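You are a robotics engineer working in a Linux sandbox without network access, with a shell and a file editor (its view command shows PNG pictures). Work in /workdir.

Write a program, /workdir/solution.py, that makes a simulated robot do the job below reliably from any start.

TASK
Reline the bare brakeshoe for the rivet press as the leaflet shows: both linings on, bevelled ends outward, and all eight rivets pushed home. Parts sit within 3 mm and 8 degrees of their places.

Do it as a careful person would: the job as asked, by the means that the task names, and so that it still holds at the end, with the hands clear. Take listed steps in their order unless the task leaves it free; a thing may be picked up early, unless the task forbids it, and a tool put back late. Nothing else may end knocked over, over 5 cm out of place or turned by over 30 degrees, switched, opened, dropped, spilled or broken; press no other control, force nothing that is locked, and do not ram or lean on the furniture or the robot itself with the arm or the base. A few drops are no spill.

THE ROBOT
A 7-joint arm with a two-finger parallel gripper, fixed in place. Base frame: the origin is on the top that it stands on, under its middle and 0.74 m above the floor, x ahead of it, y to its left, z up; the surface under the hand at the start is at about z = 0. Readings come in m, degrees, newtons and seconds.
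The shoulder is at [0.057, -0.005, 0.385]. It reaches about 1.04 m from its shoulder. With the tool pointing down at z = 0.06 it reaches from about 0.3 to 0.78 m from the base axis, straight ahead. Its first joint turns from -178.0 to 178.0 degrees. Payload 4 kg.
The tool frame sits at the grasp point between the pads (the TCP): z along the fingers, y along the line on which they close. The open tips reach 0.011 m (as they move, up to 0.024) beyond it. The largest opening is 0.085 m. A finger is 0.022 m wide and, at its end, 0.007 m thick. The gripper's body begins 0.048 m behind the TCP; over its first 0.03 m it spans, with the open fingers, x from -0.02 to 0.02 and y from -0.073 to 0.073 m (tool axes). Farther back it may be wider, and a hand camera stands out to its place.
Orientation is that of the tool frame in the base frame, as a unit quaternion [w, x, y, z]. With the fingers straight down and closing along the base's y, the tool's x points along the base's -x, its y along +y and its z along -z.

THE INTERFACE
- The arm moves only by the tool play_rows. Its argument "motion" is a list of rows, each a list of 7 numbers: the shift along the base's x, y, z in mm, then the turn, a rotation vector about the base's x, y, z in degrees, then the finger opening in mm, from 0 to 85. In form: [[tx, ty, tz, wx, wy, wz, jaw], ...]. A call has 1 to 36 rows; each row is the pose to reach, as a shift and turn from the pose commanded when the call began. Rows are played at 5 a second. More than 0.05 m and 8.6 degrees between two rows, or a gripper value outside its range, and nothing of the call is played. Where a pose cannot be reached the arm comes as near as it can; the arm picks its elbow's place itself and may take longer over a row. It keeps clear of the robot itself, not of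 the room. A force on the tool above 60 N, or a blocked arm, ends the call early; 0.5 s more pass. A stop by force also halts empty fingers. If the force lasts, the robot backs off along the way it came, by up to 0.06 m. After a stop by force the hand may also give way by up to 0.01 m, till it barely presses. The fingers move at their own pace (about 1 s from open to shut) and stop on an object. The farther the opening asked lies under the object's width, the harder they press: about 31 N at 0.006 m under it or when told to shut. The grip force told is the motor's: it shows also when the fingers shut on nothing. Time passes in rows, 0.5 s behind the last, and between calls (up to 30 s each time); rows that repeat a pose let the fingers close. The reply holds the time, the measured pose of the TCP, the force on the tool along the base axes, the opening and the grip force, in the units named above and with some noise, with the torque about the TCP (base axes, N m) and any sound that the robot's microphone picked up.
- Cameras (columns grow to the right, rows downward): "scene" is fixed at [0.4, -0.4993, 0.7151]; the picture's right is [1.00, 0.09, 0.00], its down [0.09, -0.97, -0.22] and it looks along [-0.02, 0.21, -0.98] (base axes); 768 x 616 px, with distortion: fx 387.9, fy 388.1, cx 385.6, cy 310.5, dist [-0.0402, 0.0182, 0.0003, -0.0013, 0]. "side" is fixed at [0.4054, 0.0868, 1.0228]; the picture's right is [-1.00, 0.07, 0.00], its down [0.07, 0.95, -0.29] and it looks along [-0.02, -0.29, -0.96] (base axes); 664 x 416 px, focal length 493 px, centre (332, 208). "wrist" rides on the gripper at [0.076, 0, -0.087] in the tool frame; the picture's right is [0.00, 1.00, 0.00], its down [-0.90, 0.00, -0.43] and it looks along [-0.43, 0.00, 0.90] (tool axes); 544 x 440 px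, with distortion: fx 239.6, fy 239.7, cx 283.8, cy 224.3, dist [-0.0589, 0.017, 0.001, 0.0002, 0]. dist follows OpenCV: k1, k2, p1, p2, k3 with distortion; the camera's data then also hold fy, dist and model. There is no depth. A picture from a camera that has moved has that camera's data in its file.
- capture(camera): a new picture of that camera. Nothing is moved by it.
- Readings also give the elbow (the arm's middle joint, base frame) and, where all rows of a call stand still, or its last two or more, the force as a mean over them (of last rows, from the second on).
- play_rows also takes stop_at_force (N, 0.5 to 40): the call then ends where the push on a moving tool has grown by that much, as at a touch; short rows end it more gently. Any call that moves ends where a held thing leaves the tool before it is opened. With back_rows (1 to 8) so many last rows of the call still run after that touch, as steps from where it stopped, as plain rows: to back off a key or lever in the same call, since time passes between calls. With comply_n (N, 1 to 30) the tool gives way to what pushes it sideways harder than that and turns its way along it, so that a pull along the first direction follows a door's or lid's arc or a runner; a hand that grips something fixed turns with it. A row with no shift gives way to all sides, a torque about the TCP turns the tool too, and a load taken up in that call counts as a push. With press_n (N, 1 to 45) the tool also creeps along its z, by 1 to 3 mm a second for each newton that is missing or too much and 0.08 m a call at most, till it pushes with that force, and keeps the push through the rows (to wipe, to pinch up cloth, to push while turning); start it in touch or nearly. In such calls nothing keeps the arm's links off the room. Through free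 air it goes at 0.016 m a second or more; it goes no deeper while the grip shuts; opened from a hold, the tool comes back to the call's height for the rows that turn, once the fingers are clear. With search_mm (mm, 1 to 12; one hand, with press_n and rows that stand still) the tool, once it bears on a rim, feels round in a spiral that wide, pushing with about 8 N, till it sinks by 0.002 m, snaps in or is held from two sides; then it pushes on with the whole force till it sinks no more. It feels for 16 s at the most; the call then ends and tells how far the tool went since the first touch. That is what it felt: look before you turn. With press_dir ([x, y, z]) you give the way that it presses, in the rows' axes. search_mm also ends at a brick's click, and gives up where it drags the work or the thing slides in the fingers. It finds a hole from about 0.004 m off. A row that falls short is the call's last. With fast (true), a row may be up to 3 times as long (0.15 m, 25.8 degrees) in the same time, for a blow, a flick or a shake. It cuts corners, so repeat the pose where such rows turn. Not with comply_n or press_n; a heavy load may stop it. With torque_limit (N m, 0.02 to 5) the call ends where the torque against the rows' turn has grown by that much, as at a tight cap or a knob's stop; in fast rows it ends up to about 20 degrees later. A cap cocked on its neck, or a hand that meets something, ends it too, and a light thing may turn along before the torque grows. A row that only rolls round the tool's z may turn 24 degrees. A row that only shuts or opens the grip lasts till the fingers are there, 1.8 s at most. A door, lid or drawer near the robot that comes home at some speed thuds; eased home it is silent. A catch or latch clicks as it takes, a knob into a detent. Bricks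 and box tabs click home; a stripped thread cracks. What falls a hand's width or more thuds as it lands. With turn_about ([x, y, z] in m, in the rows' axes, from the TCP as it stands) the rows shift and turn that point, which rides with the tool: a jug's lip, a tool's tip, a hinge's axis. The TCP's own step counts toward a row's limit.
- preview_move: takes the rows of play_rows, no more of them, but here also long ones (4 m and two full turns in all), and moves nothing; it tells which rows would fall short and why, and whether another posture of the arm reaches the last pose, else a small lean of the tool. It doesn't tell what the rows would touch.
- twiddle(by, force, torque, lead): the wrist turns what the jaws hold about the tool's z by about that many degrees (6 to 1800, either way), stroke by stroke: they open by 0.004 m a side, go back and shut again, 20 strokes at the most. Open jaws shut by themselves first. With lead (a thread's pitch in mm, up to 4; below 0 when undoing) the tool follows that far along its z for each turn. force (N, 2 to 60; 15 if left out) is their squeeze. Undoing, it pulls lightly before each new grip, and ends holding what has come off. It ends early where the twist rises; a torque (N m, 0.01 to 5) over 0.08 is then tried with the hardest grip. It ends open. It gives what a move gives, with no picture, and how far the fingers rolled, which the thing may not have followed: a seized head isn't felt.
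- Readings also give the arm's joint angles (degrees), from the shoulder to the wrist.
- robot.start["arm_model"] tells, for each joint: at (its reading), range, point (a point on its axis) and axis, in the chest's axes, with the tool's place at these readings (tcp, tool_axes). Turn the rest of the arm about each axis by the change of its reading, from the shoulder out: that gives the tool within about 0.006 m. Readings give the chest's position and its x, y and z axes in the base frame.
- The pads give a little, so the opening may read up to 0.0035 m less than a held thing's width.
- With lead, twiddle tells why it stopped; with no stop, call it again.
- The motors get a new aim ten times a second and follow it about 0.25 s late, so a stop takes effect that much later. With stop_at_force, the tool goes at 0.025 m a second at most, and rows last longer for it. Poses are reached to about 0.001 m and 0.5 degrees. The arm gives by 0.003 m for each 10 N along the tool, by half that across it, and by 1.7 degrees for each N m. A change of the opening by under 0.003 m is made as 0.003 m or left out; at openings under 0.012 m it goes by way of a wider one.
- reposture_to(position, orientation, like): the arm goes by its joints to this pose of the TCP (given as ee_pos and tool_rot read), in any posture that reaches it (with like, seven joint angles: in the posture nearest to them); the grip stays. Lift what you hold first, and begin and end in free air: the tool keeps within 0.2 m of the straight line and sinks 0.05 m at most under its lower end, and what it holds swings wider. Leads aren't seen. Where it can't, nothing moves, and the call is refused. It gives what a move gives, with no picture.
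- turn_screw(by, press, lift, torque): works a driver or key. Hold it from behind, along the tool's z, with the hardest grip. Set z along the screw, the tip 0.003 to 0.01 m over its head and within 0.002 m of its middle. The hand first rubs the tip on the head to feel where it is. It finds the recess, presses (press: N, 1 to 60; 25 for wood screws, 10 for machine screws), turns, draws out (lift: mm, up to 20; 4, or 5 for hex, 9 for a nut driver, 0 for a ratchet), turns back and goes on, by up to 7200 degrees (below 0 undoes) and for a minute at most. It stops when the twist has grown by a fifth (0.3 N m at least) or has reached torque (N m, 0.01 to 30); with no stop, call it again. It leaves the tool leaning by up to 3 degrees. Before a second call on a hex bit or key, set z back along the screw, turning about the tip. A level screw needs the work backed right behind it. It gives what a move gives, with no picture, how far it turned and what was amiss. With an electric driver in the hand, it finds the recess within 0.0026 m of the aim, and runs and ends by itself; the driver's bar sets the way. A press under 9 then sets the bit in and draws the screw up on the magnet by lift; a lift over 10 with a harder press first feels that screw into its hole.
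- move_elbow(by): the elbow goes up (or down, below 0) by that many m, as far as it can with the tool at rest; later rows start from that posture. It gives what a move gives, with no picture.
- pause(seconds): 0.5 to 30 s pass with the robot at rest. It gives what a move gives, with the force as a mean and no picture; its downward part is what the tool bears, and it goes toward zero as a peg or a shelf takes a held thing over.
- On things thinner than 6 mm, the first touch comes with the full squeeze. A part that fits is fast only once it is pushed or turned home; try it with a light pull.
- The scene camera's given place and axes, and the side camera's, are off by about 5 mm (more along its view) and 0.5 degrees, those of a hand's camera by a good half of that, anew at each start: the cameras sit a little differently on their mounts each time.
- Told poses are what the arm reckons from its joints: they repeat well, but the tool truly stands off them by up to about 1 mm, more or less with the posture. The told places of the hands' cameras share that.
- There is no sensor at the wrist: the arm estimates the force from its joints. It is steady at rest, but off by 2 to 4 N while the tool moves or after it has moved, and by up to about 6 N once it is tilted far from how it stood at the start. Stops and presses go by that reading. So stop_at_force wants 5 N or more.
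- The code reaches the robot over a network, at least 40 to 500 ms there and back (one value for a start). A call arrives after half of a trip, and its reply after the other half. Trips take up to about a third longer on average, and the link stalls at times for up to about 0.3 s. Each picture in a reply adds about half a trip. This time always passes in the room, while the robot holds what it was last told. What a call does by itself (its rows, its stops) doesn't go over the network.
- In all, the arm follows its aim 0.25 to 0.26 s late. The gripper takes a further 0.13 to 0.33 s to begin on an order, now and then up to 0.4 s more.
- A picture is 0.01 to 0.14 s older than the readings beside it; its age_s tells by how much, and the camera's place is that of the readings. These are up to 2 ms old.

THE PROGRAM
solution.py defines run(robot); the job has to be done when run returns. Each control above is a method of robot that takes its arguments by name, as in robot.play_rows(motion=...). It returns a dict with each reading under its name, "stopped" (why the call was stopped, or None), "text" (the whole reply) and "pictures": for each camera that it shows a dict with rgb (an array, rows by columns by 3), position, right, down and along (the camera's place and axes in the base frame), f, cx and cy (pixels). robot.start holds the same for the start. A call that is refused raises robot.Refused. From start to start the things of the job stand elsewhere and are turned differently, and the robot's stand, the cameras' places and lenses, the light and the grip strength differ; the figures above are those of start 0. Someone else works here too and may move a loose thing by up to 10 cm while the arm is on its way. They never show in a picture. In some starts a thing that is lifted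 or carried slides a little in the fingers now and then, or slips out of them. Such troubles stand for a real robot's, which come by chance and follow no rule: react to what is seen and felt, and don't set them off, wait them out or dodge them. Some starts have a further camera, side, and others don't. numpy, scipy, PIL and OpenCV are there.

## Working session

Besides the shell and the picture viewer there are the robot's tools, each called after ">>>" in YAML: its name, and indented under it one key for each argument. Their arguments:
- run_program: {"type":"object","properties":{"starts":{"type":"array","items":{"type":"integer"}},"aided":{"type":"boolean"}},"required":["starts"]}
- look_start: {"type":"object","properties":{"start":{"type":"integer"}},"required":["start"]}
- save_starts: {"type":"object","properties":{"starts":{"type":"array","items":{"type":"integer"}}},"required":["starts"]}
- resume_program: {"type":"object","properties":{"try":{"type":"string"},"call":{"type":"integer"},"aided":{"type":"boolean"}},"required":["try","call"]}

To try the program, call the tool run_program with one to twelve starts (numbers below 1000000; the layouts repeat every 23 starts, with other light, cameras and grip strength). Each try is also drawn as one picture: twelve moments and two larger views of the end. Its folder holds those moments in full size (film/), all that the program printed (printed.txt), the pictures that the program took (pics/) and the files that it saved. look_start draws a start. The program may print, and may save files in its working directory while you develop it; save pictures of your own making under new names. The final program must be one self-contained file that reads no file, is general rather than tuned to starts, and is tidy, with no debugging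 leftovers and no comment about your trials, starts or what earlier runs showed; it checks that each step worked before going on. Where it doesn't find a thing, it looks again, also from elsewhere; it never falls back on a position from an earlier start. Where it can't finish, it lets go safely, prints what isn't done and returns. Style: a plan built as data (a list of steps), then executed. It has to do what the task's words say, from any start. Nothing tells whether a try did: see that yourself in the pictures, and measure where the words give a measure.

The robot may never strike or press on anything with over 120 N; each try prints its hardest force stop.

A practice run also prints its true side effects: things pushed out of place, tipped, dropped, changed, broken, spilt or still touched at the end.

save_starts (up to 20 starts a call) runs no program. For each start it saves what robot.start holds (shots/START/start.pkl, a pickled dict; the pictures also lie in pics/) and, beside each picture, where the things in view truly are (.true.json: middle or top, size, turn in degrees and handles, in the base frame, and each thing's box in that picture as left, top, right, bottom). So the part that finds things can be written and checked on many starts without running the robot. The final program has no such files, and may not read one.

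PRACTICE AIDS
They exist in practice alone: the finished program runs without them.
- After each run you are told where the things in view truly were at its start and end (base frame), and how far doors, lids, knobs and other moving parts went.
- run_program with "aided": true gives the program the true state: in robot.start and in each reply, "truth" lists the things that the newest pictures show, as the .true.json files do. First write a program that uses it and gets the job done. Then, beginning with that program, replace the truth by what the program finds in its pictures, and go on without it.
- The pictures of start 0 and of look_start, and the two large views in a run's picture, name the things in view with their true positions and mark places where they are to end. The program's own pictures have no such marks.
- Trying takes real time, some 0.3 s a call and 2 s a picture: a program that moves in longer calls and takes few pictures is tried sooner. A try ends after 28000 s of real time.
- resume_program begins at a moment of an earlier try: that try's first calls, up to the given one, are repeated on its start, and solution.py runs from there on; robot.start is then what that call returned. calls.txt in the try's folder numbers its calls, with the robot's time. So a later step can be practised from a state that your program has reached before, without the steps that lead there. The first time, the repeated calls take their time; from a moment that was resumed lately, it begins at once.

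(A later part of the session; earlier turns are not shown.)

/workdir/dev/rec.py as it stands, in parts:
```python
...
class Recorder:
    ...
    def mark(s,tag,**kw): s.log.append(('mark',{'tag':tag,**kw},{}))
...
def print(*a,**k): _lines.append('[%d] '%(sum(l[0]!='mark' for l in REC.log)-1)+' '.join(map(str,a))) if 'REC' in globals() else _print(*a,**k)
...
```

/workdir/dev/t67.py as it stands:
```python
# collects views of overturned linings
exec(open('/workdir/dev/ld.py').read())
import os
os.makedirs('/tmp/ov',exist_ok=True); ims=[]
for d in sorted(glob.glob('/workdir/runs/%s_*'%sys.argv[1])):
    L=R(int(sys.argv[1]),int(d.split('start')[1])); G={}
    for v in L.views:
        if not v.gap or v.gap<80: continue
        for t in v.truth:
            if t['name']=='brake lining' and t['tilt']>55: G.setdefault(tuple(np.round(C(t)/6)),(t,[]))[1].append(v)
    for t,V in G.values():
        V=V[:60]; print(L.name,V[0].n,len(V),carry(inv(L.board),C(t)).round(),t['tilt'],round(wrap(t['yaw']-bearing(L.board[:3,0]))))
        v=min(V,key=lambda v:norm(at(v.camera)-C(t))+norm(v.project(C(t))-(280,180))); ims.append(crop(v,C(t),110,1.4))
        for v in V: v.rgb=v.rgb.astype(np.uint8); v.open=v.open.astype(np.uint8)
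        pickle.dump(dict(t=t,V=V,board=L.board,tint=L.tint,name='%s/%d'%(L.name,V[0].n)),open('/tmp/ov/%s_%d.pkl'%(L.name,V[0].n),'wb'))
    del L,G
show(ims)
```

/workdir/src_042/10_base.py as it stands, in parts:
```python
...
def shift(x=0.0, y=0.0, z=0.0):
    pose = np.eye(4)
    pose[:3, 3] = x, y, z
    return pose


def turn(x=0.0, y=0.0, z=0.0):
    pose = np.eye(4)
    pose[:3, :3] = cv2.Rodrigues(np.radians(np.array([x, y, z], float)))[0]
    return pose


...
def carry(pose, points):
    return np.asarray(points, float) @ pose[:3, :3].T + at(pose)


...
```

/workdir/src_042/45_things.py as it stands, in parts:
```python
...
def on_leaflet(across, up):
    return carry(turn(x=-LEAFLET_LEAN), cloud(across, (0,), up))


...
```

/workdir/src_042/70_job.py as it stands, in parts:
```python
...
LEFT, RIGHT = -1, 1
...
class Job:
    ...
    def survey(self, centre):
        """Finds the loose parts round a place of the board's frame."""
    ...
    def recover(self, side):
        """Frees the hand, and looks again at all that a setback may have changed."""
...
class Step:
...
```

View /workdir/view/a.png

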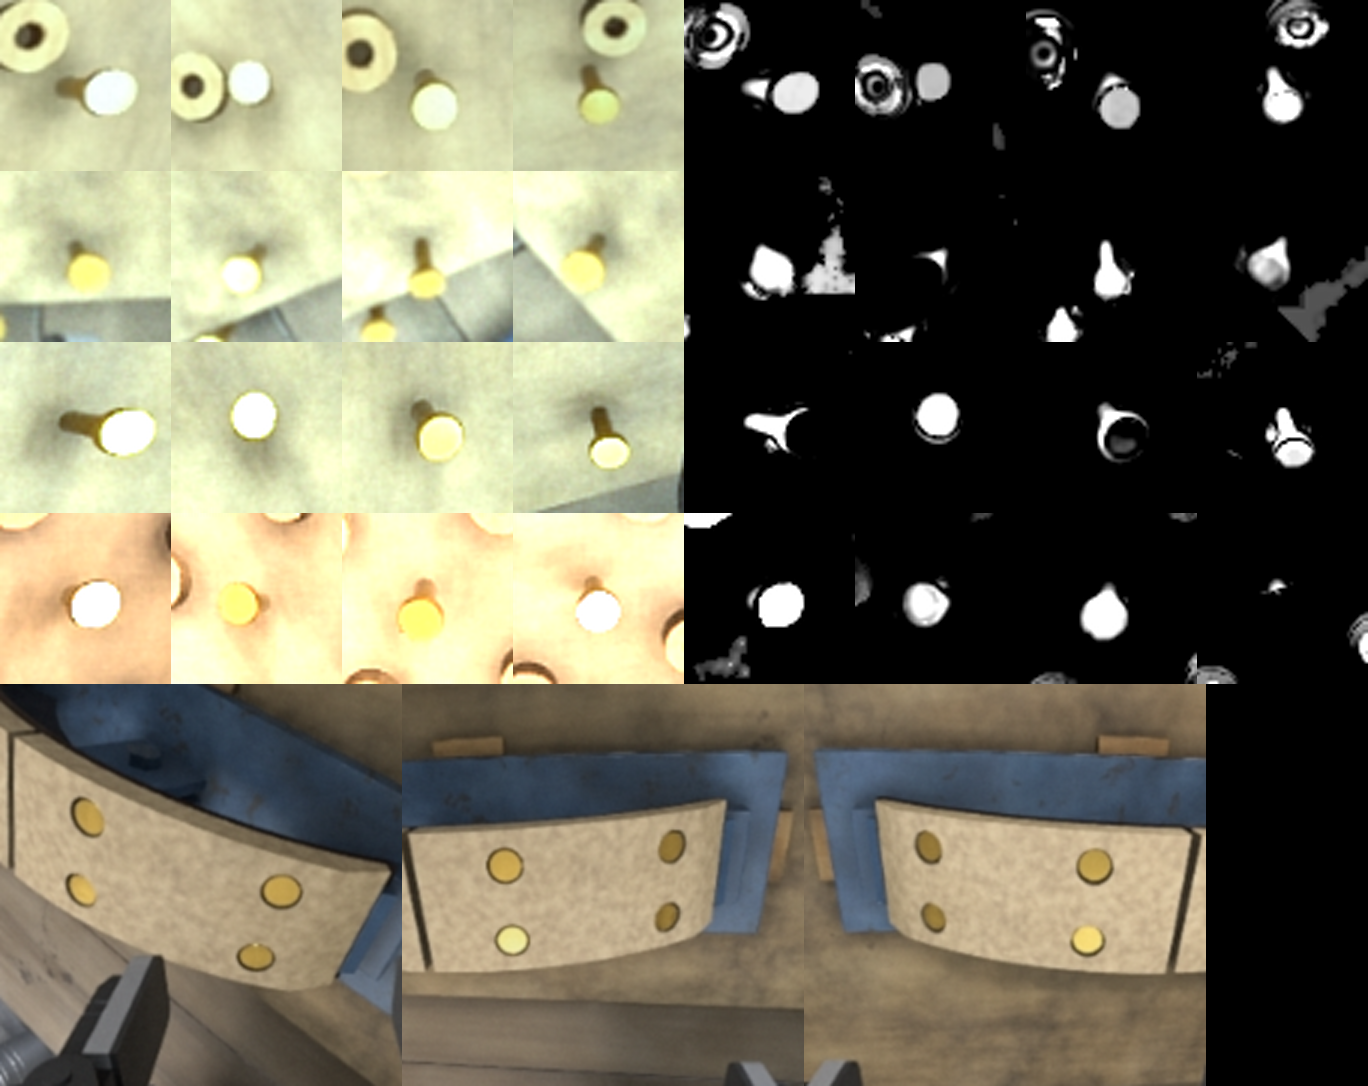

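```bash
cd /workdir && export OMP_NUM_THREADS=1; sed -i "s/^    L=R(int/    if d.endswith('035_start5044'): continue\n    L=R(int/" dev/t67.py && python dev/t67.py 035; cat dev/build.sh; cat > dev/stuck.py <<'E'

def run(robot):
    job=Job(robot); job.board=shift(265.08,330.77,0)@turn(z=-90.09); job.tint=np.array([.22,.14,4.8],np.float32)
    job.clutter=[carry(job.board@shift(-33,218,0),on_leaflet(np.arange(-210,211,10),np.arange(0,305,10)))]
    job.done.add(Step(Job.find_shoe)); REC.mark('tint',tint=job.tint); REC.mark('cal',board=job.board,mount=job.arm.mount)
    for k in range(3):
        try:
            job.recover(RIGHT) if k else job.survey(np.array([0,-140*0.85**2]))
        except Setback as e: print('SETBACK',e)
E
sh dev/build.sh dev/stuck.py
```

```text
035_start5001 176 44 [-47.  99.  23.] 180 157
035_start5012 147 44 [ -28. -119.   18.] 165 -179
035_start5025 160 53 [-42.  96.  23.] 180 171
035_start5038 64 18 [ -32. -132.   28.] 90 179
035_start5038 146 9 [ -32. -138.   28.] 90 178
035_start5038 186 60 [ -35. -142.   11.] 180 169
035_start5066 64 42 [-51. 102.  23.] 180 171
035_start5066 105 33 [ 156. -119.   18.] 166 42
035_start5073 111 46 [-40.  98.  23.] 180 166
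cd /workdir; cat src/*.py "$@" dev/trace.py dev/rec.py > solution.py; python -m py_compile solution.py; rm -rf __pycache__
```

View /workdir/view/a.png

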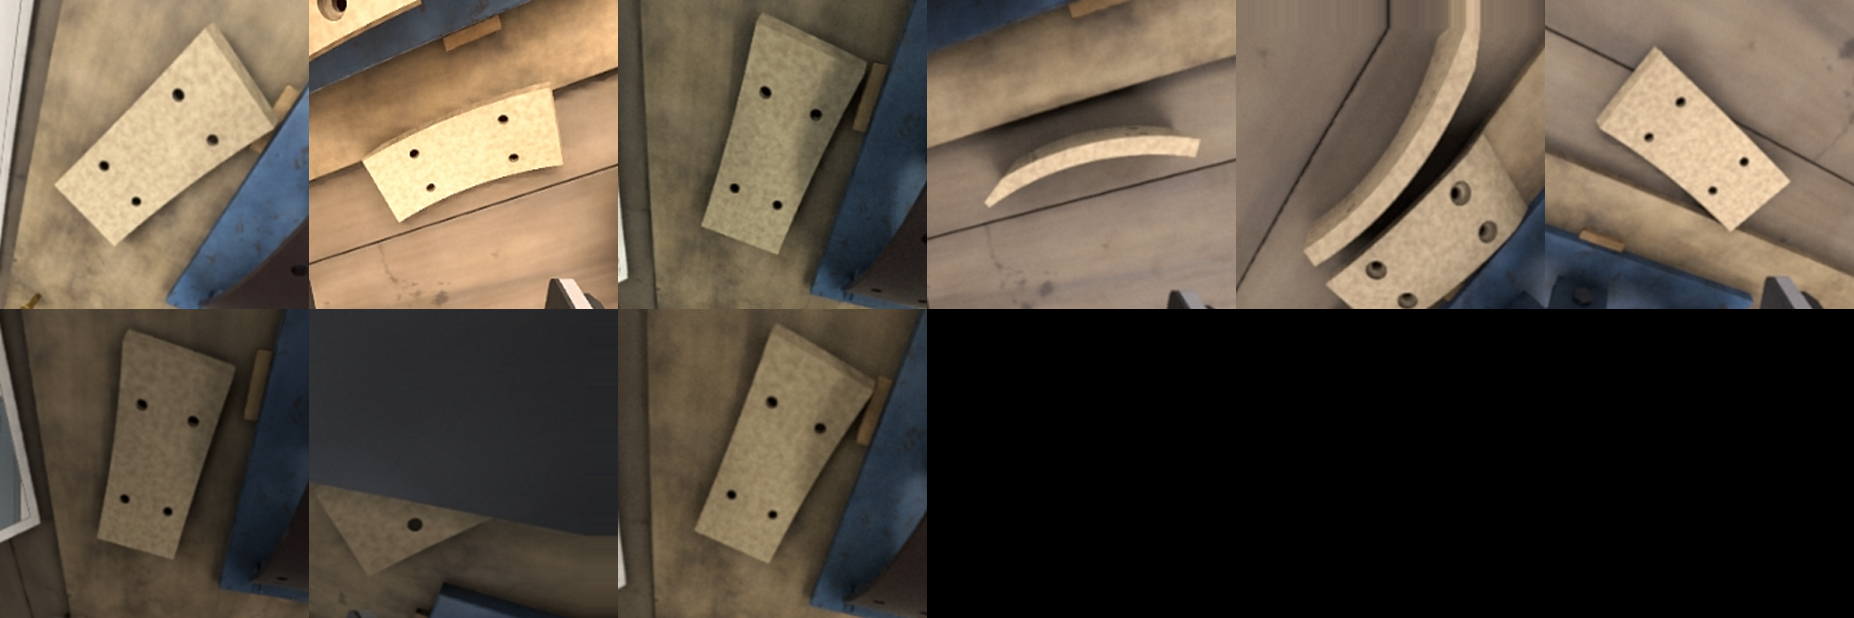

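>>> resume_program:
  try: "042_start148"
  call: 586
  aided: true

```text
start 148: the program ran to its end; ended at 1421 s after 88 calls; force stops 0; side effects: none; picture: runs/044_start148/film.png
truly, at the start (base frame, m): brake lining middle [0.235, 0.683, 0.022], turned -33.0 degrees; lining rivet middle [0.418, 0.591, 0.024], turned 111.0 degrees; lining rivet middle [0.417, 0.635, 0.024], turned 109.0 degrees; lining rivet middle [0.424, 0.689, 0.024], turned 71.0 degrees; lining rivet middle [0.413, 0.558, 0.024], turned -64.0 degrees; brake lining middle [0.21, 0.06, 0.023], turned 95.0 degrees; lining rivet middle [0.365, -0.04, 0.012], turned -55.0 degrees; lining rivet middle [0.436, 0.094, 0.024], turned 48.0 degrees; lining rivet middle [0.332, -0.036, 0.012], turned -60.0 degrees; lining rivet middle [0.275, 0.072, 0.024], turned 48.0 degrees; lining leaflet middle [0.56, 0.363, 0.133], turned -90.0 degrees; bare brakeshoe middle [0.265, 0.33, 0.054], turned -90.0 degrees; lining board middle [0.305, 0.33, 0.011], turned -90.0 degrees
truly, at the end (base frame, m): brake lining middle [0.36, 0.367, 0.024], turned 56.0 degrees; lining rivet middle [0.28, 0.363, 0.088], turned 102.0 degrees; lining rivet middle [0.25, 0.363, 0.088], turned 101.0 degrees; lining rivet middle [0.25, 0.42, 0.064], turned 51.0 degrees; lining rivet middle [0.28, 0.42, 0.064], turned -77.0 degrees; brake lining middle [0.264, 0.393, 0.081], turned 90.0 degrees; lining rivet middle [0.365, -0.04, 0.012], turned -55.0 degrees; lining rivet middle [0.436, 0.094, 0.024], turned 48.0 degrees; lining rivet middle [0.332, -0.036, 0.012], turned -60.0 degrees; lining rivet middle [0.275, 0.072, 0.024], turned 48.0 degrees; bare brakeshoe middle [0.265, 0.33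, 0.054], turned -90.0 degrees; lining board middle [0.305, 0.33, 0.011], turned -90.0 degrees; lining leaflet middle [0.56, 0.363, 0.133], turned -90.0 degrees
```

```bash
cd /workdir && cat dev/stuck.py && cat runs/044_start148/notes.txt | cut -c1-300 | head -60; cat runs/044_start148/printed.txt | cut -c1-400 | head -40
```

```text
def run(robot):
    job=Job(robot); job.board=shift(265.08,330.77,0)@turn(z=-90.09); job.tint=np.array([.22,.14,4.8],np.float32)
    job.clutter=[carry(job.board@shift(-33,218,0),on_leaflet(np.arange(-210,211,10),np.arange(0,305,10)))]
    job.done.add(Step(Job.find_shoe)); REC.mark('tint',tint=job.tint); REC.mark('cal',board=job.board,mount=job.arm.mount)
    for k in range(3):
        try:
            job.recover(RIGHT) if k else job.survey(np.array([0,-140*0.85**2]))
        except Setback as e: print('SETBACK',e)
[1]   !! preview_move None None ["would fall short: row 27 (row 27: the arm would meet the robot's body; short by 0.033 m and 0.0 degrees; another posture of the arm reaches the last pose)"]
[3] travel>raise_elbow [-12.  24. -56. 130.  60.  24.  55.] [  4.  17. -34. 131.  39.  16.  76.]
[3] untwist>unwind [  4.  17. -34. 131.  39.  16.  76.]
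[5] untwist>unwind [  2.  18. -36. 131.  43.  17.  72.]
[17] run>survey [   0. -101.]: 
[19] travel>raise_elbow [ 30.  38. -60. 132.  69.  42.  59.] [ 52.  25. -27. 132.  47.  23.  82.]
[31] recover>survey [ 12. -84.]: 
[41] travel>raise_elbow [-46.  76. -47. 134. 154. -11.  -9.] [-20.  61. -11. 135. 104. -44.  42.]
[45] travel>raise_elbow [  86.   31.   54.  130.  128.  -44. -175.] [  86.   31.   54.  130.  128.  -44. -175.]
[47] travel>raise_elbow [ 106.   42.   92.  133.  106.  -52. -152.] [ 103.   30.   78.  133.  112.  -37. -159.]
[48] untwist>unwind [ 48.  14.  -2. 132.   2.  12. 130.]
[50] check_side>find_linings []
[50] check_side>find_linings []
[50] check_side>find_linings []
[50] confirm_shoe>fit_edges [ 3.5 -2.2  0. ] [-0.  -0.   0.2] sup 0.62
[63] recover>survey [65. 17.]: r[241 174  34]0 r[256   9  34]0
[76] travel>raise_elbow [  98.   47.   81.  130.  116.  -65. -160.] [  86.   31.   55.  130.  127.  -44. -175.]
[78] travel>raise_elbow [ 106.   41.   91.  133.  106.  -52. -152.] [ 104.   32.   81.  133.  110.  -40. -156.]
[78] untwist>unwind [ 104.   32.   81.  133.  110.  -40. -156.]
[80] travel>raise_elbow [ 105.   36.   86.  133.   65.  -45. -123.] [ 103.   30.   78.  133.   61.  -38. -116.]
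[82] travel>raise_elbow [ 106.   36.   86.  133.  108.  -45. -154.] [ 104.   31.   81.  133.  110.  -39. -156.]
[82] untwist>unwind [ 104.   31.   81.  133.  110.  -39. -156.]
[83]   !! play_rows 1419.0 None ['out of reach, approached as far as the arm can: row 5 (row 5: joint 6, 7 at its end (1 is at the shoulder); short by 0.02 m and 6.0 degrees)']
[84] SETBACK the arm fell short
```

```bash
cd /workdir && cat src/10_base.py src/50_arm.py
```

```text
"""Reline a brakeshoe: left lining, its four rivets, right lining, its four rivets.

Lengths are in mm and angles in degrees. A pose is a 4 x 4 matrix. The frames are:
  board   on the table under the shoe's middle; x along the shoe, y towards the leaflet
  lining  in the middle of its outer face; x towards the bevelled end, z outward
  rivet   in the middle of its head; the shank runs along -z
"""
import contextlib
import copy
import itertools
from collections import Counter
from dataclasses import dataclass, replace

import cv2
import numpy as np
from scipy import ndimage
from scipy.spatial.transform import Rotation

# The parts
BOARD_X, BOARD_Y, BOARD_TOP = 360, (-100, 180), 12
CRADLE_X, CRADLE_Y, CRADLE_TOP, CHOCK_TOP = 149.7, 44.6, 24, 18
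SHOE_RADIUS, SHOE_TOP, HALF_WIDTH = 165, 95, 28
LINING_RADIUS, LINING_ARC, LINING_SEAT, LINING_RISE = 175, 21.9, 22.5, 23
BEVEL_START, BEVEL_END, BEVEL_RADIUS = 16.5, 22.35, 169.6
HOLE_ARC, HOLE_Y, HOLE_RADIUS, BORE_RADIUS = 11, 15, 3.3, 6.7
HEAD_RADIUS, HEAD_HALF, SHANK_RADIUS, SHANK_END, CHAMFER = 6, 1.5, 2.5, 21.5, 1.5
RING_RADIUS, RING_TOP = 9.7, 21
RINGS = np.array([(x, y, RING_TOP) for x in (-291, -235, 235, 291) for y in (45, 97)], float)
LEAFLET_HALF, LEAFLET_LENGTH, LEAFLET_LEAN = 210, 305, 30

# The robot
SHOULDER = np.array([60.0, 0.0, 385.0])
UPPER_ARM, FOREARM, HAND_LENGTH = 420.8, 314.4, 309.5
NEAREST, FARTHEST = 252, 720
PAD_HALF, PAD_LENGTH = 11, 37.5
WIDE_OPEN = 85
STANDOFF = 28
FLOOR_DOUBT = 2.5
UP = np.array([0.0, 0.0, 1.0])
POINT_DOWN = np.diag([1.0, -1.0, -1.0, 1.0])


class Setback(Exception):
    """A step did not work this time."""


# ---------------------------------------------------------------- geometry

inv = np.linalg.inv


def norm(v):
    return np.sqrt(np.square(v).sum(-1))


def unit(v):
    v = np.asarray(v, float)
    return v / np.maximum(norm(v), 1e-9)[..., None]


def wrap(angle):
    return (angle + 180) % 360 - 180


def sin(angle):
    return np.sin(np.radians(angle))


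def cos(angle):
    return np.cos(np.radians(angle))


def bearing(v):
    return np.degrees(np.arctan2(v[1], v[0]))


def angle_between(a, b):
    return np.degrees(np.arccos(np.clip(unit(a) @ unit(b), -1, 1)))


def shift(x=0.0, y=0.0, z=0.0):
    pose = np.eye(4)
    pose[:3, 3] = x, y, z
    return pose


def turn(x=0.0, y=0.0, z=0.0):
    pose = np.eye(4)
    pose[:3, :3] = cv2.Rodrigues(np.radians(np.array([x, y, z], float)))[0]
    return pose


def turn_of(pose):
    return Rotation.from_matrix(pose[:3, :3]).as_rotvec(degrees=True)


def at(pose):
    return pose[:3, 3]


def axis(pose):
    return pose[:3, 2]


def carry(pose, points):
    return np.asarray(points, float) @ pose[:3, :3].T + at(pose)


def nudge(pose, change):
    """The pose shifted and turned in its own axes."""
    return pose @ shift(*change[:3]) @ turn(*change[3:])


def swing(a, b):
    """The shortest turn that takes direction a to direction b, as a rotation vector."""
    return unit(np.cross(a, b)) * angle_between(a, b)


def between(start, goal, share):
    """The pose at this share of the direct way from start to goal."""
    rotation = turn(*turn_of(goal @ inv(start)) * share)
    return shift(*(at(start) + (at(goal) - at(start)) * share)) @ rotation @ shift(*-at(start)) @ start


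def near(a, b, distance, angle=180):
    return norm(at(a) - at(b)) <= distance and norm(turn_of(a @ inv(b))) <= angle


def grid(*values):
    return np.stack(np.meshgrid(*values, indexing="ij"), -1).astype(float)


def cloud(*values):
    return grid(*values).reshape(-1, len(values))


def on_arc(radius, angle, y):
    return np.stack(np.broadcast_arrays(radius * sin(angle), y, radius * cos(angle)), -1).astype(float)


SHOE_AXIS = shift(z=SHOE_TOP - SHOE_RADIUS)


def lining_seat(side):
    """Where a lining belongs, in the board's frame; side is -1 (left) or 1 (right)."""
    return SHOE_AXIS @ turn(z=90 - 90 * side) @ turn(y=LINING_SEAT) @ shift(z=LINING_RADIUS)


def along_lining(angle, y=0.0):
    """A place on a lining's outer face, in the lining's frame."""
    return shift(z=-LINING_RADIUS) @ turn(y=angle) @ shift(y=y, z=LINING_RADIUS)


BORES = [along_lining(a * HOLE_ARC, b * HOLE_Y) for a, b in ((-1, 1), (1, -1), (-1, -1), (1, 1))]
MOUTHS = [lining_seat(side) @ bore for side in (-1, 1) for bore in BORES]


def tip_reach(gap):
    """How far the finger tips reach beyond the grasp point at this opening."""
    return np.sqrt(57.15 ** 2 - (gap / 2 - 5.7) ** 2) - 32.75


# ---------------------------------------------------------------- the arm

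def wrist_of(tool):
    """The wrist's centre, from the shoulder."""
    return at(tool) - HAND_LENGTH * axis(tool) - SHOULDER


def attitude(tool):
    """The tool's lean from straight down (a rotation vector) and the bearing of its camera side."""
    lean = swing(-UP, axis(tool))
    return lean, bearing((turn(*-lean) @ tool)[:3, 0])


def tool_pose(place, lean, heading):
    return shift(*place) @ turn(*lean) @ turn(z=heading) @ POINT_DOWN


def plain_posture(tool):
    """Roughly the joint angles that reach a pose with the elbow up."""
    wrist = wrist_of(tool)
    span = np.clip(norm(wrist), NEAREST, FARTHEST)
    rise = np.degrees(np.arccos((UPPER_ARM ** 2 + span ** 2 - FOREARM ** 2) / (2 * UPPER_ARM * span)))
    elbow = np.degrees(np.arccos((span ** 2 - UPPER_ARM ** 2 - FOREARM ** 2) / (2 * UPPER_ARM * FOREARM)))
    shoulder = angle_between(UP, wrist) - rise
    hand = turn(y=-shoulder - elbow) @ turn(z=-bearing(wrist)) @ tool
    roll = (bearing(axis(hand)) + 90) % 180 - 90
    bend = np.copysign(angle_between(UP, axis(hand)), axis(hand)[0])
    spin = bearing(-(turn(y=-bend) @ turn(z=-roll) @ hand)[:3, 0])
    return np.array([bearing(wrist), shoulder, 0, elbow, -roll, bend, -spin])


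def winding(tool):
    """The bearing of the camera side, counted so that the wrist is wound least."""
    outward = bearing(wrist_of(tool))
    return outward + wrap(attitude(tool)[1] - outward)


def strain(tool):
    """How awkward a pose is for the arm: 0 if easy, infinite if out of reach."""
    span = norm(wrist_of(tool))
    if not NEAREST <= span <= FARTHEST:
        return np.inf
    bend, spin = plain_posture(tool)[5:]
    wound = abs(wrap(attitude(tool)[1] - bearing(wrist_of(tool))))
    if abs(bend) > 112 or wound > 160:
        return np.inf
    return (2 * ramp(-span, -NEAREST - 25, -NEAREST) + 2 * ramp(span, FARTHEST - 30, FARTHEST)
            + 2 * ramp(bend, 95, 112) + ramp(-bend, -12, 20) + 2 * ramp(max(wound, abs(spin)), 115, 160))


def within_reach(tool):
    """The pose, drawn level towards or away from the shoulder as far as the arm needs."""
    wrist = wrist_of(tool)
    span = np.clip(norm(wrist), NEAREST, FARTHEST)
    level = np.sqrt(max(span ** 2 - wrist[2] ** 2, 0))
    return shift(*(unit(wrist[:2]) * level - wrist[:2])) @ tool


def aloft(tool, lean=22):
    """A pose in free air and close to the robot, leaning outward. The wrist is straight at a lean of 35 degrees."""
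    outward = unit(wrist_of(tool) * (1, 1, 0))
    wrist = SHOULDER + 280 * outward + 150 * UP
    return tool_pose(wrist, lean * np.cross(outward, UP), attitude(tool)[1]) @ shift(z=HAND_LENGTH)


def straight(start, goal, step=40.0):
    """Poses along the direct way from start to goal."""
    count = int(max(norm(at(goal) - at(start)) / step, norm(turn_of(goal @ inv(start))) / 8)) + 1
    return [between(start, goal, (k + 1) / count) for k in range(count)]


class Arm:
    """The robot's controls in terms of poses: tool is the pose that it reads, aim the one that it was told."""

    def __init__(self, robot):
        self.robot = robot
        self.note(robot.start)
        self.jaw = min(self.gap, WIDE_OPEN)
        self.cameras = list(robot.start["pictures"])
        self.mount = inv(self.tool) @ told_camera(robot.start["pictures"]["wrist"])

    def note(self, reading, aim=None):
        """Takes in a reading. A stop sets the aim anew; it is then the mean of the readings, which scatter round it."""
        w, x, y, z = reading["tool_rot"]
        self.tool = shift(*np.array(reading["ee_pos"]) * 1000)
        self.tool[:3, :3] = Rotation.from_quat([x, y, z, w]).as_matrix()
        self.gap = reading["finger_gap"] * 1000
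        self.joints = reading["joint angles"]
        self.stopped = reading["stopped"]
        if aim is None or self.stopped or not near(aim, self.tool, 2, 1.5):
            self.aim, self.readings = self.tool, 1
        else:
            self.readings = min(self.readings + 1, 8)
            self.aim = between(aim, self.tool, 1 / self.readings)

    def look(self, name="wrist"):
        picture = self.robot.capture(camera=name)["pictures"][name]
        return View(picture, self.tool, self.gap, self.mount) if name == "wrist" else View(picture)

    def rows(self, poses):
        rows, rotation = [], np.zeros(3)
        for pose in poses:
            short = turn_of(pose @ inv(self.aim))
            long = short - 360 * unit(short)
            rotation = short if norm(short - rotation) <= norm(long - rotation) else long
            rows.append(np.r_[at(pose) - at(self.aim), rotation, self.jaw].tolist())
        return rows

    def follow(self, poses, **options):
        """Plays poses that lie close together. Tells whether they all were played."""
        while poses:
            rows = list(itertools.takewhile(lambda row: norm(row[3:6]) < 170, self.rows(poses[:35])))
            last, poses = poses[len(rows) - 1], poses[len(rows):]
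            self.note(self.robot.play_rows(motion=rows + rows[-1:], **options), last)
            if not self.stopped and not near(self.tool, last, 1.4, 1):
                self.note(self.robot.pause(seconds=0.6), last)
            if self.stopped or not near(self.tool, last, 8, 6):
                return False
            if poses:
                poses = straight(self.aim, poses[0], 45) + poses[1:]
        return True

    def go(self, poses):
        if not self.follow(poses):
            raise Setback(self.stopped or "the arm fell short")

    def move(self, goal, step=10.0):
        self.go(straight(self.aim, goal, step))

    def touch(self, goal, force=6):
        """Goes slowly towards a pose till something is met. Gives the way that is left."""
        self.follow(straight(self.aim, goal, 2.5), stop_at_force=force)
        return norm(at(self.aim) - at(goal))

    def grip(self, opening):
        self.jaw = opening
        self.follow([self.aim] * 2)

    def preview(self, poses):
        stride = len(poses) // 30 + 1
        return self.robot.preview_move(motion=self.rows(poses[::-1][::stride][::-1]))["text"]

    def can_follow(self, poses):
        return "would fall short" not in self.preview(poses)

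    def can_reach(self, goal):
        return "no clear posture" not in self.preview(self.route(goal, 200))

    def heading(self):
        """The bearing of the camera side, counted on as far as the wrist is wound."""
        outward = bearing(wrist_of(self.aim))
        wound = self.joints[6] + self.joints[4] * cos(self.joints[5])
        return outward + wound + wrap(attitude(self.aim)[1] - outward - wound)

    def twisted(self):
        return abs(self.joints[2]) > 60 or abs(self.joints[4]) > 125

    def raise_elbow(self):
        if abs(self.joints[2]) > 40:
            with contextlib.suppress(self.robot.Refused):
                self.note(self.robot.move_elbow(by=0.3), self.aim)

    def route(self, goal, level):
        """Poses up to a height, across and down to a goal, with the camera turning round the outside."""
        first = np.r_[at(self.aim)[:2], max(level, at(self.aim)[2]), attitude(self.aim)[0], self.heading()]
        last = np.r_[at(goal)[:2], max(level, at(goal)[2]), attitude(goal)[0], winding(goal)]
        count = int(max(norm((last - first)[:3]) / 38, norm((last - first)[3:]) / 7.5)) + 2
        corners = straight(self.aim, tool_pose(first[:3], first[3:6], first[6]))
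        corners += [tool_pose(s[:3], s[3:6], s[6]) for s in np.linspace(first, last, count)[1:]]
        corners += straight(corners[-1], goal)
        poses = [self.aim]
        for corner in corners:
            poses += straight(poses[-1], within_reach(corner), 45)
        return poses[1:]

    def unwind(self, goal):
        """Goes to a pose in free air by the joints, into the plain posture. Tells whether there was a way."""
        x, y, z, w = Rotation.from_matrix(goal[:3, :3]).as_quat().tolist()
        place, joints = (at(goal) / 1000).tolist(), plain_posture(goal).tolist()
        with contextlib.suppress(self.robot.Refused):
            self.note(self.robot.reposture_to(position=place, orientation=[w, x, y, z], like=joints))
            return True
        return False
```

```bash
cd /workdir && cat src/60_bench.py
```

```text
# ---------------------------------------------------------------- the loose parts

@dataclass
class Grip:
    """How a part sits in the hand. A rough grip only serves to move it to where it can be taken well."""
    pose: np.ndarray
    width: float
    drawback: float
    rough: bool = False
    on_floor: bool = False
    play: float = 11

    @property
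    def opening(self):
        return self.width + self.play

    def tool(self, part_pose):
        return part_pose @ inv(self.pose)


def between_pads(width, lean, across, depth):
    """A pose in the tool's frame: leaning about the closing line, off the pads' middle, over their lower corner."""
    behind = (depth - PAD_HALF * sin(abs(lean)) + across * sin(lean)) / cos(lean)
    return shift(across, 0, tip_reach(width) - behind) @ turn(y=180 + lean)


def spun(pose):
    return [pose @ turn(z=spin) for spin in range(0, 360, 12)]


class Lining:
    name, width = "lining", 2 * HALF_WIDTH
    body = np.array([at(along_lining(*place)) for place in
                     cloud(np.linspace(-LINING_ARC, LINING_ARC, 17), np.linspace(-HALF_WIDTH, HALF_WIDTH, 8))])
    hull = np.r_[body * (1.03, 1.08, 1), body * (1, 1.08, 1) - 10 * UP]

    def __init__(self, pose):
        self.pose = pose

    def alike(self):
        return [self.pose]

    def grips(self):
        """Across its width. In a good grip the pads end short of its inner face, so that they miss the shoe."""
        for lean, spin in itertools.product(range(-36, 37, 6), (0, 180)):
            for along in (0, -5, 5, -10, 10):
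                pose = between_pads(self.width, lean, 0.18 * lean, 7.5) @ turn(z=spin) @ inv(along_lining(along))
                yield Grip(pose, self.width, abs(lean) / 15 + 3 * ramp(lean, 15, 36) + abs(along) / 6)
            for roll in (-10, 10):
                pose = between_pads(self.width, lean, 0.1 * lean, 13) @ turn(x=roll) @ turn(z=spin)
                yield Grip(pose, self.width, abs(lean) / 15 + 2, rough=True)

    def stops(self, spots):
        """Where it may be put down for a new grip."""
        return [Lining(spot @ shift(z=LINING_RISE) @ turn(z=yaw)) for spot in spots for yaw in (0, 180)]

    def refit(self, view, tint, guess):
        """Its pose by a picture from close by, and whether that shows it."""
        pose, support = fit_lining([view], guess, (4, 4, 2, 2, 2, 3))
        return pose, support > LINING_SEEN

    def refit_held(self, view, tint, guess):
        """The same in the fingers, where it may have slid or swung."""
        fits = []
        for slide, lean in itertools.product((0, -7, 7, -14, 14), (0, -8, 8, -16, 16, -24, 24)):
            start = guess @ turn(y=lean) @ shift(x=slide)
            fits.append(fit_lining([view], start, (5, 1, 3, 2, 8, 1), (8, 6, 4, 3, 2, 1.5)))
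            if fits[-1][1] > 0.78:
                break
        pose, support = best_of(fits)
        return pose, support > LINING_SEEN


class Rivet:
    name, width, length = "rivet", 2 * HEAD_RADIUS, HEAD_HALF + SHANK_END
    body = hull = np.vstack(RIVET_HULLS)[::3]

    def __init__(self, pose):
        self.tilt = angle_between(axis(pose), UP)
        self.stands, self.lies = self.tilt < 45, 45 <= self.tilt < 135
        self.pose = shift(*at(pose)) @ turn(z=bearing(axis(pose))) @ turn(y=self.tilt) if self.lies else pose

    def alike(self):
        return [self.pose] if self.lies else spun(self.pose)

    def grips(self):
        """Across its head, best with the shank leaning into the camera's view; by the shank if it is head down."""
        if self.stands:
            for lean, drawback in ((22, 0), (16, 0.4), (28, 0.4), (34, 1), (40, 2), (8, 3), (0, 5)):
                pose = between_pads(self.width, lean, min(0.25 * lean, 6), 5.5 + lean / 30)
                yield Grip(pose, self.width, drawback, rough=self.tilt > 15)
        elif self.lies:
            for (pose, width, drawback), spin, play in itertools.product(self.floor_holds(), (0, 180), (11, 6)):
                yield Grip(turn(z=spin) @ pose @ turn(y=self.tilt), width, drawback + spin / 90 + (11 - play) / 2,
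                           rough=True, on_floor=True, play=play)
        else:
            for lean in (-40, -25, 0, 25, 40):
                pose = between_pads(2 * SHANK_RADIUS, lean, 0, 9) @ turn(y=180) @ shift(z=13)
                yield Grip(pose, 2 * SHANK_RADIUS, 0, rough=True)

    def floor_holds(self):
        """Pose, width and drawback for a rivet on its side: across its head or shank, from end to end, or askew."""
        depth, shank = HEAD_RADIUS - 0.5, 2 * SHANK_RADIUS
        for lean, across in [(lean, 7 * np.sign(lean)) for lean in (-45, -38, -30, -15, 0, 15, 30)] + [(0, -7), (0, 7)]:
            yield between_pads(self.width, lean, across, depth), self.width, abs(across) / 10
            end_to_end = between_pads(self.length, lean, across, depth) @ turn(z=90) @ shift(x=10)
            yield end_to_end, self.length, 5 + abs(lean) / 15
        for lean, overlap in itertools.product((0, -10), (9, 15)):
            yield between_pads(shank, lean, -PAD_HALF, depth) @ shift(x=SHANK_END - overlap), shank, 4 - overlap / 10
        pad_corners = (-50, -9), (-25, -9), (-8, 9), (0, -9), (0, 9), (8, -9), (25, 9)
        for (lean, across), skew, way in itertools.product(pad_corners, range(20, 90, 15), (-1, 1)):
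            askew = between_pads(self.length, lean, across, depth) @ turn(z=way * skew) @ shift(x=9)
            yield askew, self.length * sin(skew) + 8 * cos(skew), 8

    def stops(self, spots):
        """Where it may be put down for a new grip: on its end if possible, else so that it comes to lie."""
        on_side = [lying(at(spot), bearing(spot[:3, 0]) + yaw) for spot in spots for yaw in (0, 180)]
        if self.stands or self.lies:
            return [Rivet(pose) for pose in [standing(at(spot)) for spot in spots] + on_side]
        toppling = [pose @ turn(y=30) for pose in on_side]
        return [Rivet(pose) for pose in toppling + [head_down(at(spot)) for spot in spots]]

    def refit(self, view, tint, guess):
        """Its pose by a picture from close by, and whether that shows it."""
        slack = (0.1, 4, 4, 10, 0.1, 0) if self.lies else (4, 4, 0.05, 0, 0, 0)
        pose, _, support = fit_rivet([Brass(view, tint)], guess, slack)
        return pose, support > 0.35

    def refit_held(self, view, tint, guess):
        """The same in the fingers, where it may have slid. One that has swung counts as lost: its lean is too unsure.

        The head's top mirrors the light, so it is left out where enough else is in view.
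        """
        pose, slant = guess, angle_between(axis(guess), at(view.camera) - at(guess))
        for _ in range(2):
            topless = view.without([carry(pose, RIVET_TOP)])
            brass = Brass(topless, tint, glints=False) if slant > 28 else Brass(view, tint)
            pose, _, support = fit_rivet([brass], guess, (3, 1, 0, 2, 0, 0))
        free = fit_rivet([brass], guess, (3, 1, 0, 2, 5, 0))[0]
        swung = slant < 66 and angle_between(axis(free), axis(guess)) > 11
        return pose, support > 0.4 and not swung


def same(part, other):
    return part.name == other.name and near(part.pose, other.pose, 0.9 * part.width)


def tip_corners(gap):
    return cloud((-PAD_HALF, PAD_HALF), (-gap / 2, gap / 2), (tip_reach(gap),))


def protrusion(grip):
    """How far a held rivet's end stands out beyond the finger tips."""
    return SHANK_END + carry(inv(grip.pose), tip_corners(grip.width))[:, 2].min()


# ---------------------------------------------------------------- keeping clear

def hand_boxes(gap):
    """The hand as boxes in the tool's frame: low corner, high corner, the margin wanted round it."""
    tip, half = tip_reach(gap), gap / 2
    links = max(half + 31, 56)
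    boxes = [(-20, -links, -62, 20, links, tip - 37, 4),
             (-20, -70, -100, 20, 70, -62, 5),
             (-42, -42, -200, 42, 42, -80, 10),
             (-70, -70, -400, 70, 70, -200, 20),
             (40, -22, -130, 103, 22, -76, 8),
             (-68, -25, -135, -35, 25, -85, 8),
             (0, -48, -178, 80, 48, -135, 10)]
    for thickness, low, high, margin in ((7.5, tip - 15, tip, 0), (14, tip - 38, tip - 15, 1)):
        boxes += [(-PAD_HALF, y, low, PAD_HALF, y + thickness, high, margin) for y in (half, -half - thickness)]
    return np.array(boxes)


def pedestal_points():
    """The plate that the robot stands on, its first link and the camera mast."""
    plate = cloud(np.linspace(-120, 120, 13), np.linspace(-120, 225, 19), (104,))
    posts = [cylinder(radius, z, z + 30, 12) + (x, y, 0)
             for x, y, radius in ((SHOULDER[0], 0, 55), (-50, 160, 45)) for z in range(110, 440, 60)]
    return np.vstack([plate] + posts)


SHOE_HULLS = [carry(SHOE_AXIS, on_arc(*cloud((SHOE_RADIUS - 4, LINING_RADIUS + 2), (angle, angle + 12), (-29, 29)).T))
              for angle in range(-48, 48, 12)]
MOUTH_HULL = cylinder(BORE_RADIUS + 1.5, -1, 0)
SHOE_BACK = carry(SHOE_AXIS, on_arc(LINING_RADIUS - 3, *grid(np.arange(-40, 40, 0.7), np.arange(-30, 31, 2)).T))


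def rim_points(xs, ys, z):
    return np.r_[cloud(np.arange(*xs, 5), ys, (z,)), cloud(xs, np.arange(ys[1], ys[0], -5), (z,))]


def fixture_points():
    """The lined shoe, the rivet holders, the cradle's chocks and its rim and the board's, in the board's frame."""
    shoe = carry(SHOE_AXIS, on_arc(LINING_RADIUS, *cloud(np.linspace(-54, 54, 45), np.linspace(-22, 22, 5)).T))
    holders = [ring + circle_edge(RING_RADIUS, 12)[:, :3] for ring in RINGS]
    rims = [rim_points((-x, x), (-y, y), z) for x, y, z in
            ((CRADLE_X + 8.5, 18, CHOCK_TOP), (18, CRADLE_Y + 8.5, CHOCK_TOP), (CRADLE_X, CRADLE_Y, CRADLE_TOP))]
    return np.vstack([shoe] + holders + rims + [rim_points((-BOARD_X, BOARD_X), BOARD_Y, BOARD_TOP)])


def fence_points():
    """Behind the leaflet's top and beyond the bench's far corner the room is unknown, so the hand keeps out."""
    heights = np.arange(20, 700, 40)
    return np.r_[cloud(np.arange(-470, 800, 30), (380,), heights), cloud((-470,), np.arange(200, 380, 30), heights)]


def floor_height(points):
    """The height of the table, board or cradle plate under points of the board's frame."""
    x, y = abs(points[..., 0]), points[..., 1]
    on_board = (x < BOARD_X) & (y > BOARD_Y[0]) & (y < BOARD_Y[1])
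    return np.where((x < CRADLE_X) & (abs(y) < CRADLE_Y), CRADLE_TOP, BOARD_TOP * on_board)


def floor_grid(centre, span):
    steps = np.arange(-span, span + 1, 2.0)
    places = grid(centre[0] + steps, centre[1] + steps)
    return np.dstack([places, floor_height(places)])


def lifted(tool, height):
    """The pose raised as steeply as it can be without moving along the closing line."""
    closing = tool[:3, 1]
    return shift(*unit(UP - closing * closing[2]) * height) @ tool


CUBE = cloud((0, 1), (0, 1), (0, 1))


@dataclass
class Move:
    """How to take a part, and where to put it down if it needs a new grip on its way."""
    cost: float
    part: object
    grip: Grip
    tool: np.ndarray
    stop: object = None


def cheapest(moves):
    return min((move for move in moves if move and move.cost < np.inf), key=lambda move: move.cost, default=None)


class Space:
    """The room that the hand has among the things on the bench, and the choice of poses in it."""

    def __init__(self, board, things, failed, heading):
        self.board, self.failed, self.heading = board, failed, heading
        self.things = np.vstack([np.empty((0, 3))] + things)
        self.points = np.vstack([pedestal_points(), carry(board, np.r_[fixture_points(), fence_points()]), self.things])

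    def room(self, tool, boxes):
        """The room that each box has beyond its margin."""
        local = carry(inv(tool), self.points)
        local = local[(abs(local[:, :2]) < 140).all(1)].T
        low, high = boxes[:, :3], boxes[:, 3:6]
        beyond = np.maximum(low[..., None] - local, local - high[..., None])
        room = (np.sqrt((np.maximum(beyond, 0) ** 2).sum(1)) + np.minimum(beyond.max(1), 0)).min(1, initial=50)
        corners = carry(inv(self.board) @ tool, low[:, None] + (high - low)[:, None] * CUBE)
        return np.minimum(room, (corners[..., 2] - floor_height(corners)).min(1) + FLOOR_DOUBT) - boxes[:, 6]

    def effort(self, tools):
        """What speaks against these poses: strain, lean, a long turn, and having failed there before."""
        failures = sum(near(tools[0], pose, 45, 22) for pose in self.failed)
        lean, twist = angle_between(axis(tools[0]), -UP), abs(winding(tools[0]) - self.heading)
        return max(map(strain, tools)) + lean / 40 + twist / 200 + 2 * failures ** 2

    def easiest(self, choices, gap):
        """The cost and the value of the best choice. Each is a drawback, the poses that it needs and a value."""
        boxes, best = hand_boxes(gap), (np.inf, None)
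        costs = [drawback + self.effort(tools) for drawback, tools, _ in choices]
        for cost, (_, tools, value) in sorted(zip(costs, choices), key=lambda pair: pair[0]):
            if cost >= best[0]:
                break
            room = np.min([self.room(tool, boxes) for tool in tools], 0)
            cost += 2 * (ramp(-room, -12, 0) ** 2).sum()
            if room.min() > 0 and cost < best[0]:
                best = cost, value
        return best

    def picks(self, part):
        """For each grip that is not far worse than the best, the easiest way to take the part with it."""
        moves = []
        for grip in sorted(part.grips(), key=lambda grip: grip.drawback):
            if moves and grip.drawback > cheapest(moves).cost + 5:
                break
            choices = [(grip.drawback, (tool, lifted(tool, STANDOFF)), tool) for tool in map(grip.tool, part.alike())]
            cost, tool = self.easiest(choices, grip.opening)
            if tool is not None:
                moves.append(Move(cost, part, grip, tool))
        return moves

    def placing(self, grip, targets):
        """The cost of bringing a held part to the easiest of these poses, and that pose."""
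        choices = [(0, (tool, lifted(tool, STANDOFF)), tool @ grip.pose) for tool in map(grip.tool, targets)]
        return self.easiest(choices, grip.opening)

    def free_spots(self, part):
        """Empty places on the board between the shoe and the leaflet."""
        spots = [self.board @ shift(x, 112, BOARD_TOP) for x in (0, -70, 70, -140, 140)]
        size = norm(part.body).max() + 20
        return [spot for spot in spots if norm((self.things - at(spot))[:, :2]).min(initial=size) >= min(size, 75)]

    def plan(self, part, goal, stops):
        """The first move on a part's way, with at most so many stops. The goal gives the end poses that suit a grip."""
        picks = self.picks(part)

        def towards(targets):
            return cheapest(replace(pick, cost=pick.cost + self.placing(pick.grip, targets(pick.grip))[0])
                            for pick in picks)

        def by_way_of(stop):
            first = towards(lambda grip: stop.alike())
            onward = first and self.plan(stop, goal, stops - 1)
            return onward and replace(first, cost=first.cost + onward.cost + 5, stop=stop)

        detours = map(by_way_of, part.stops(self.free_spots(part)) if stops else [])
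        return towards(goal) or cheapest(itertools.islice(filter(None, detours), 2))

    def viewpoint(self, mount, target, distance, side, slant, heading=None):
        """A pose from which the wrist camera sees a point, as nearly as may be from this bearing and slant."""
        wished = turn(z=side) @ turn(y=slant)
        for stray in (0, 12, 25, 40):
            choices, ways = [], range(0, 360, 60 if stray else 360)
            for way, spin, pitch in itertools.product(ways, range(0, 360, 20), (0, 10, 20)):
                back = axis(wished @ turn(z=way) @ turn(y=stray))
                tool = turn(z=spin) @ POINT_DOWN
                tool = turn(*swing(axis(tool @ mount @ turn(x=pitch)), -back)) @ tool
                tool = shift(*(target + back * distance - at(tool @ mount))) @ tool
                astray = 0 if heading is None else abs(wrap(spin - heading))
                choices.append((astray / 20 + abs(pitch - 10) / 40, (tool, shift(z=-15) @ tool), tool))
            tool = self.easiest(choices, WIDE_OPEN)[1]
            if tool is not None:
                return tool
        return None
```

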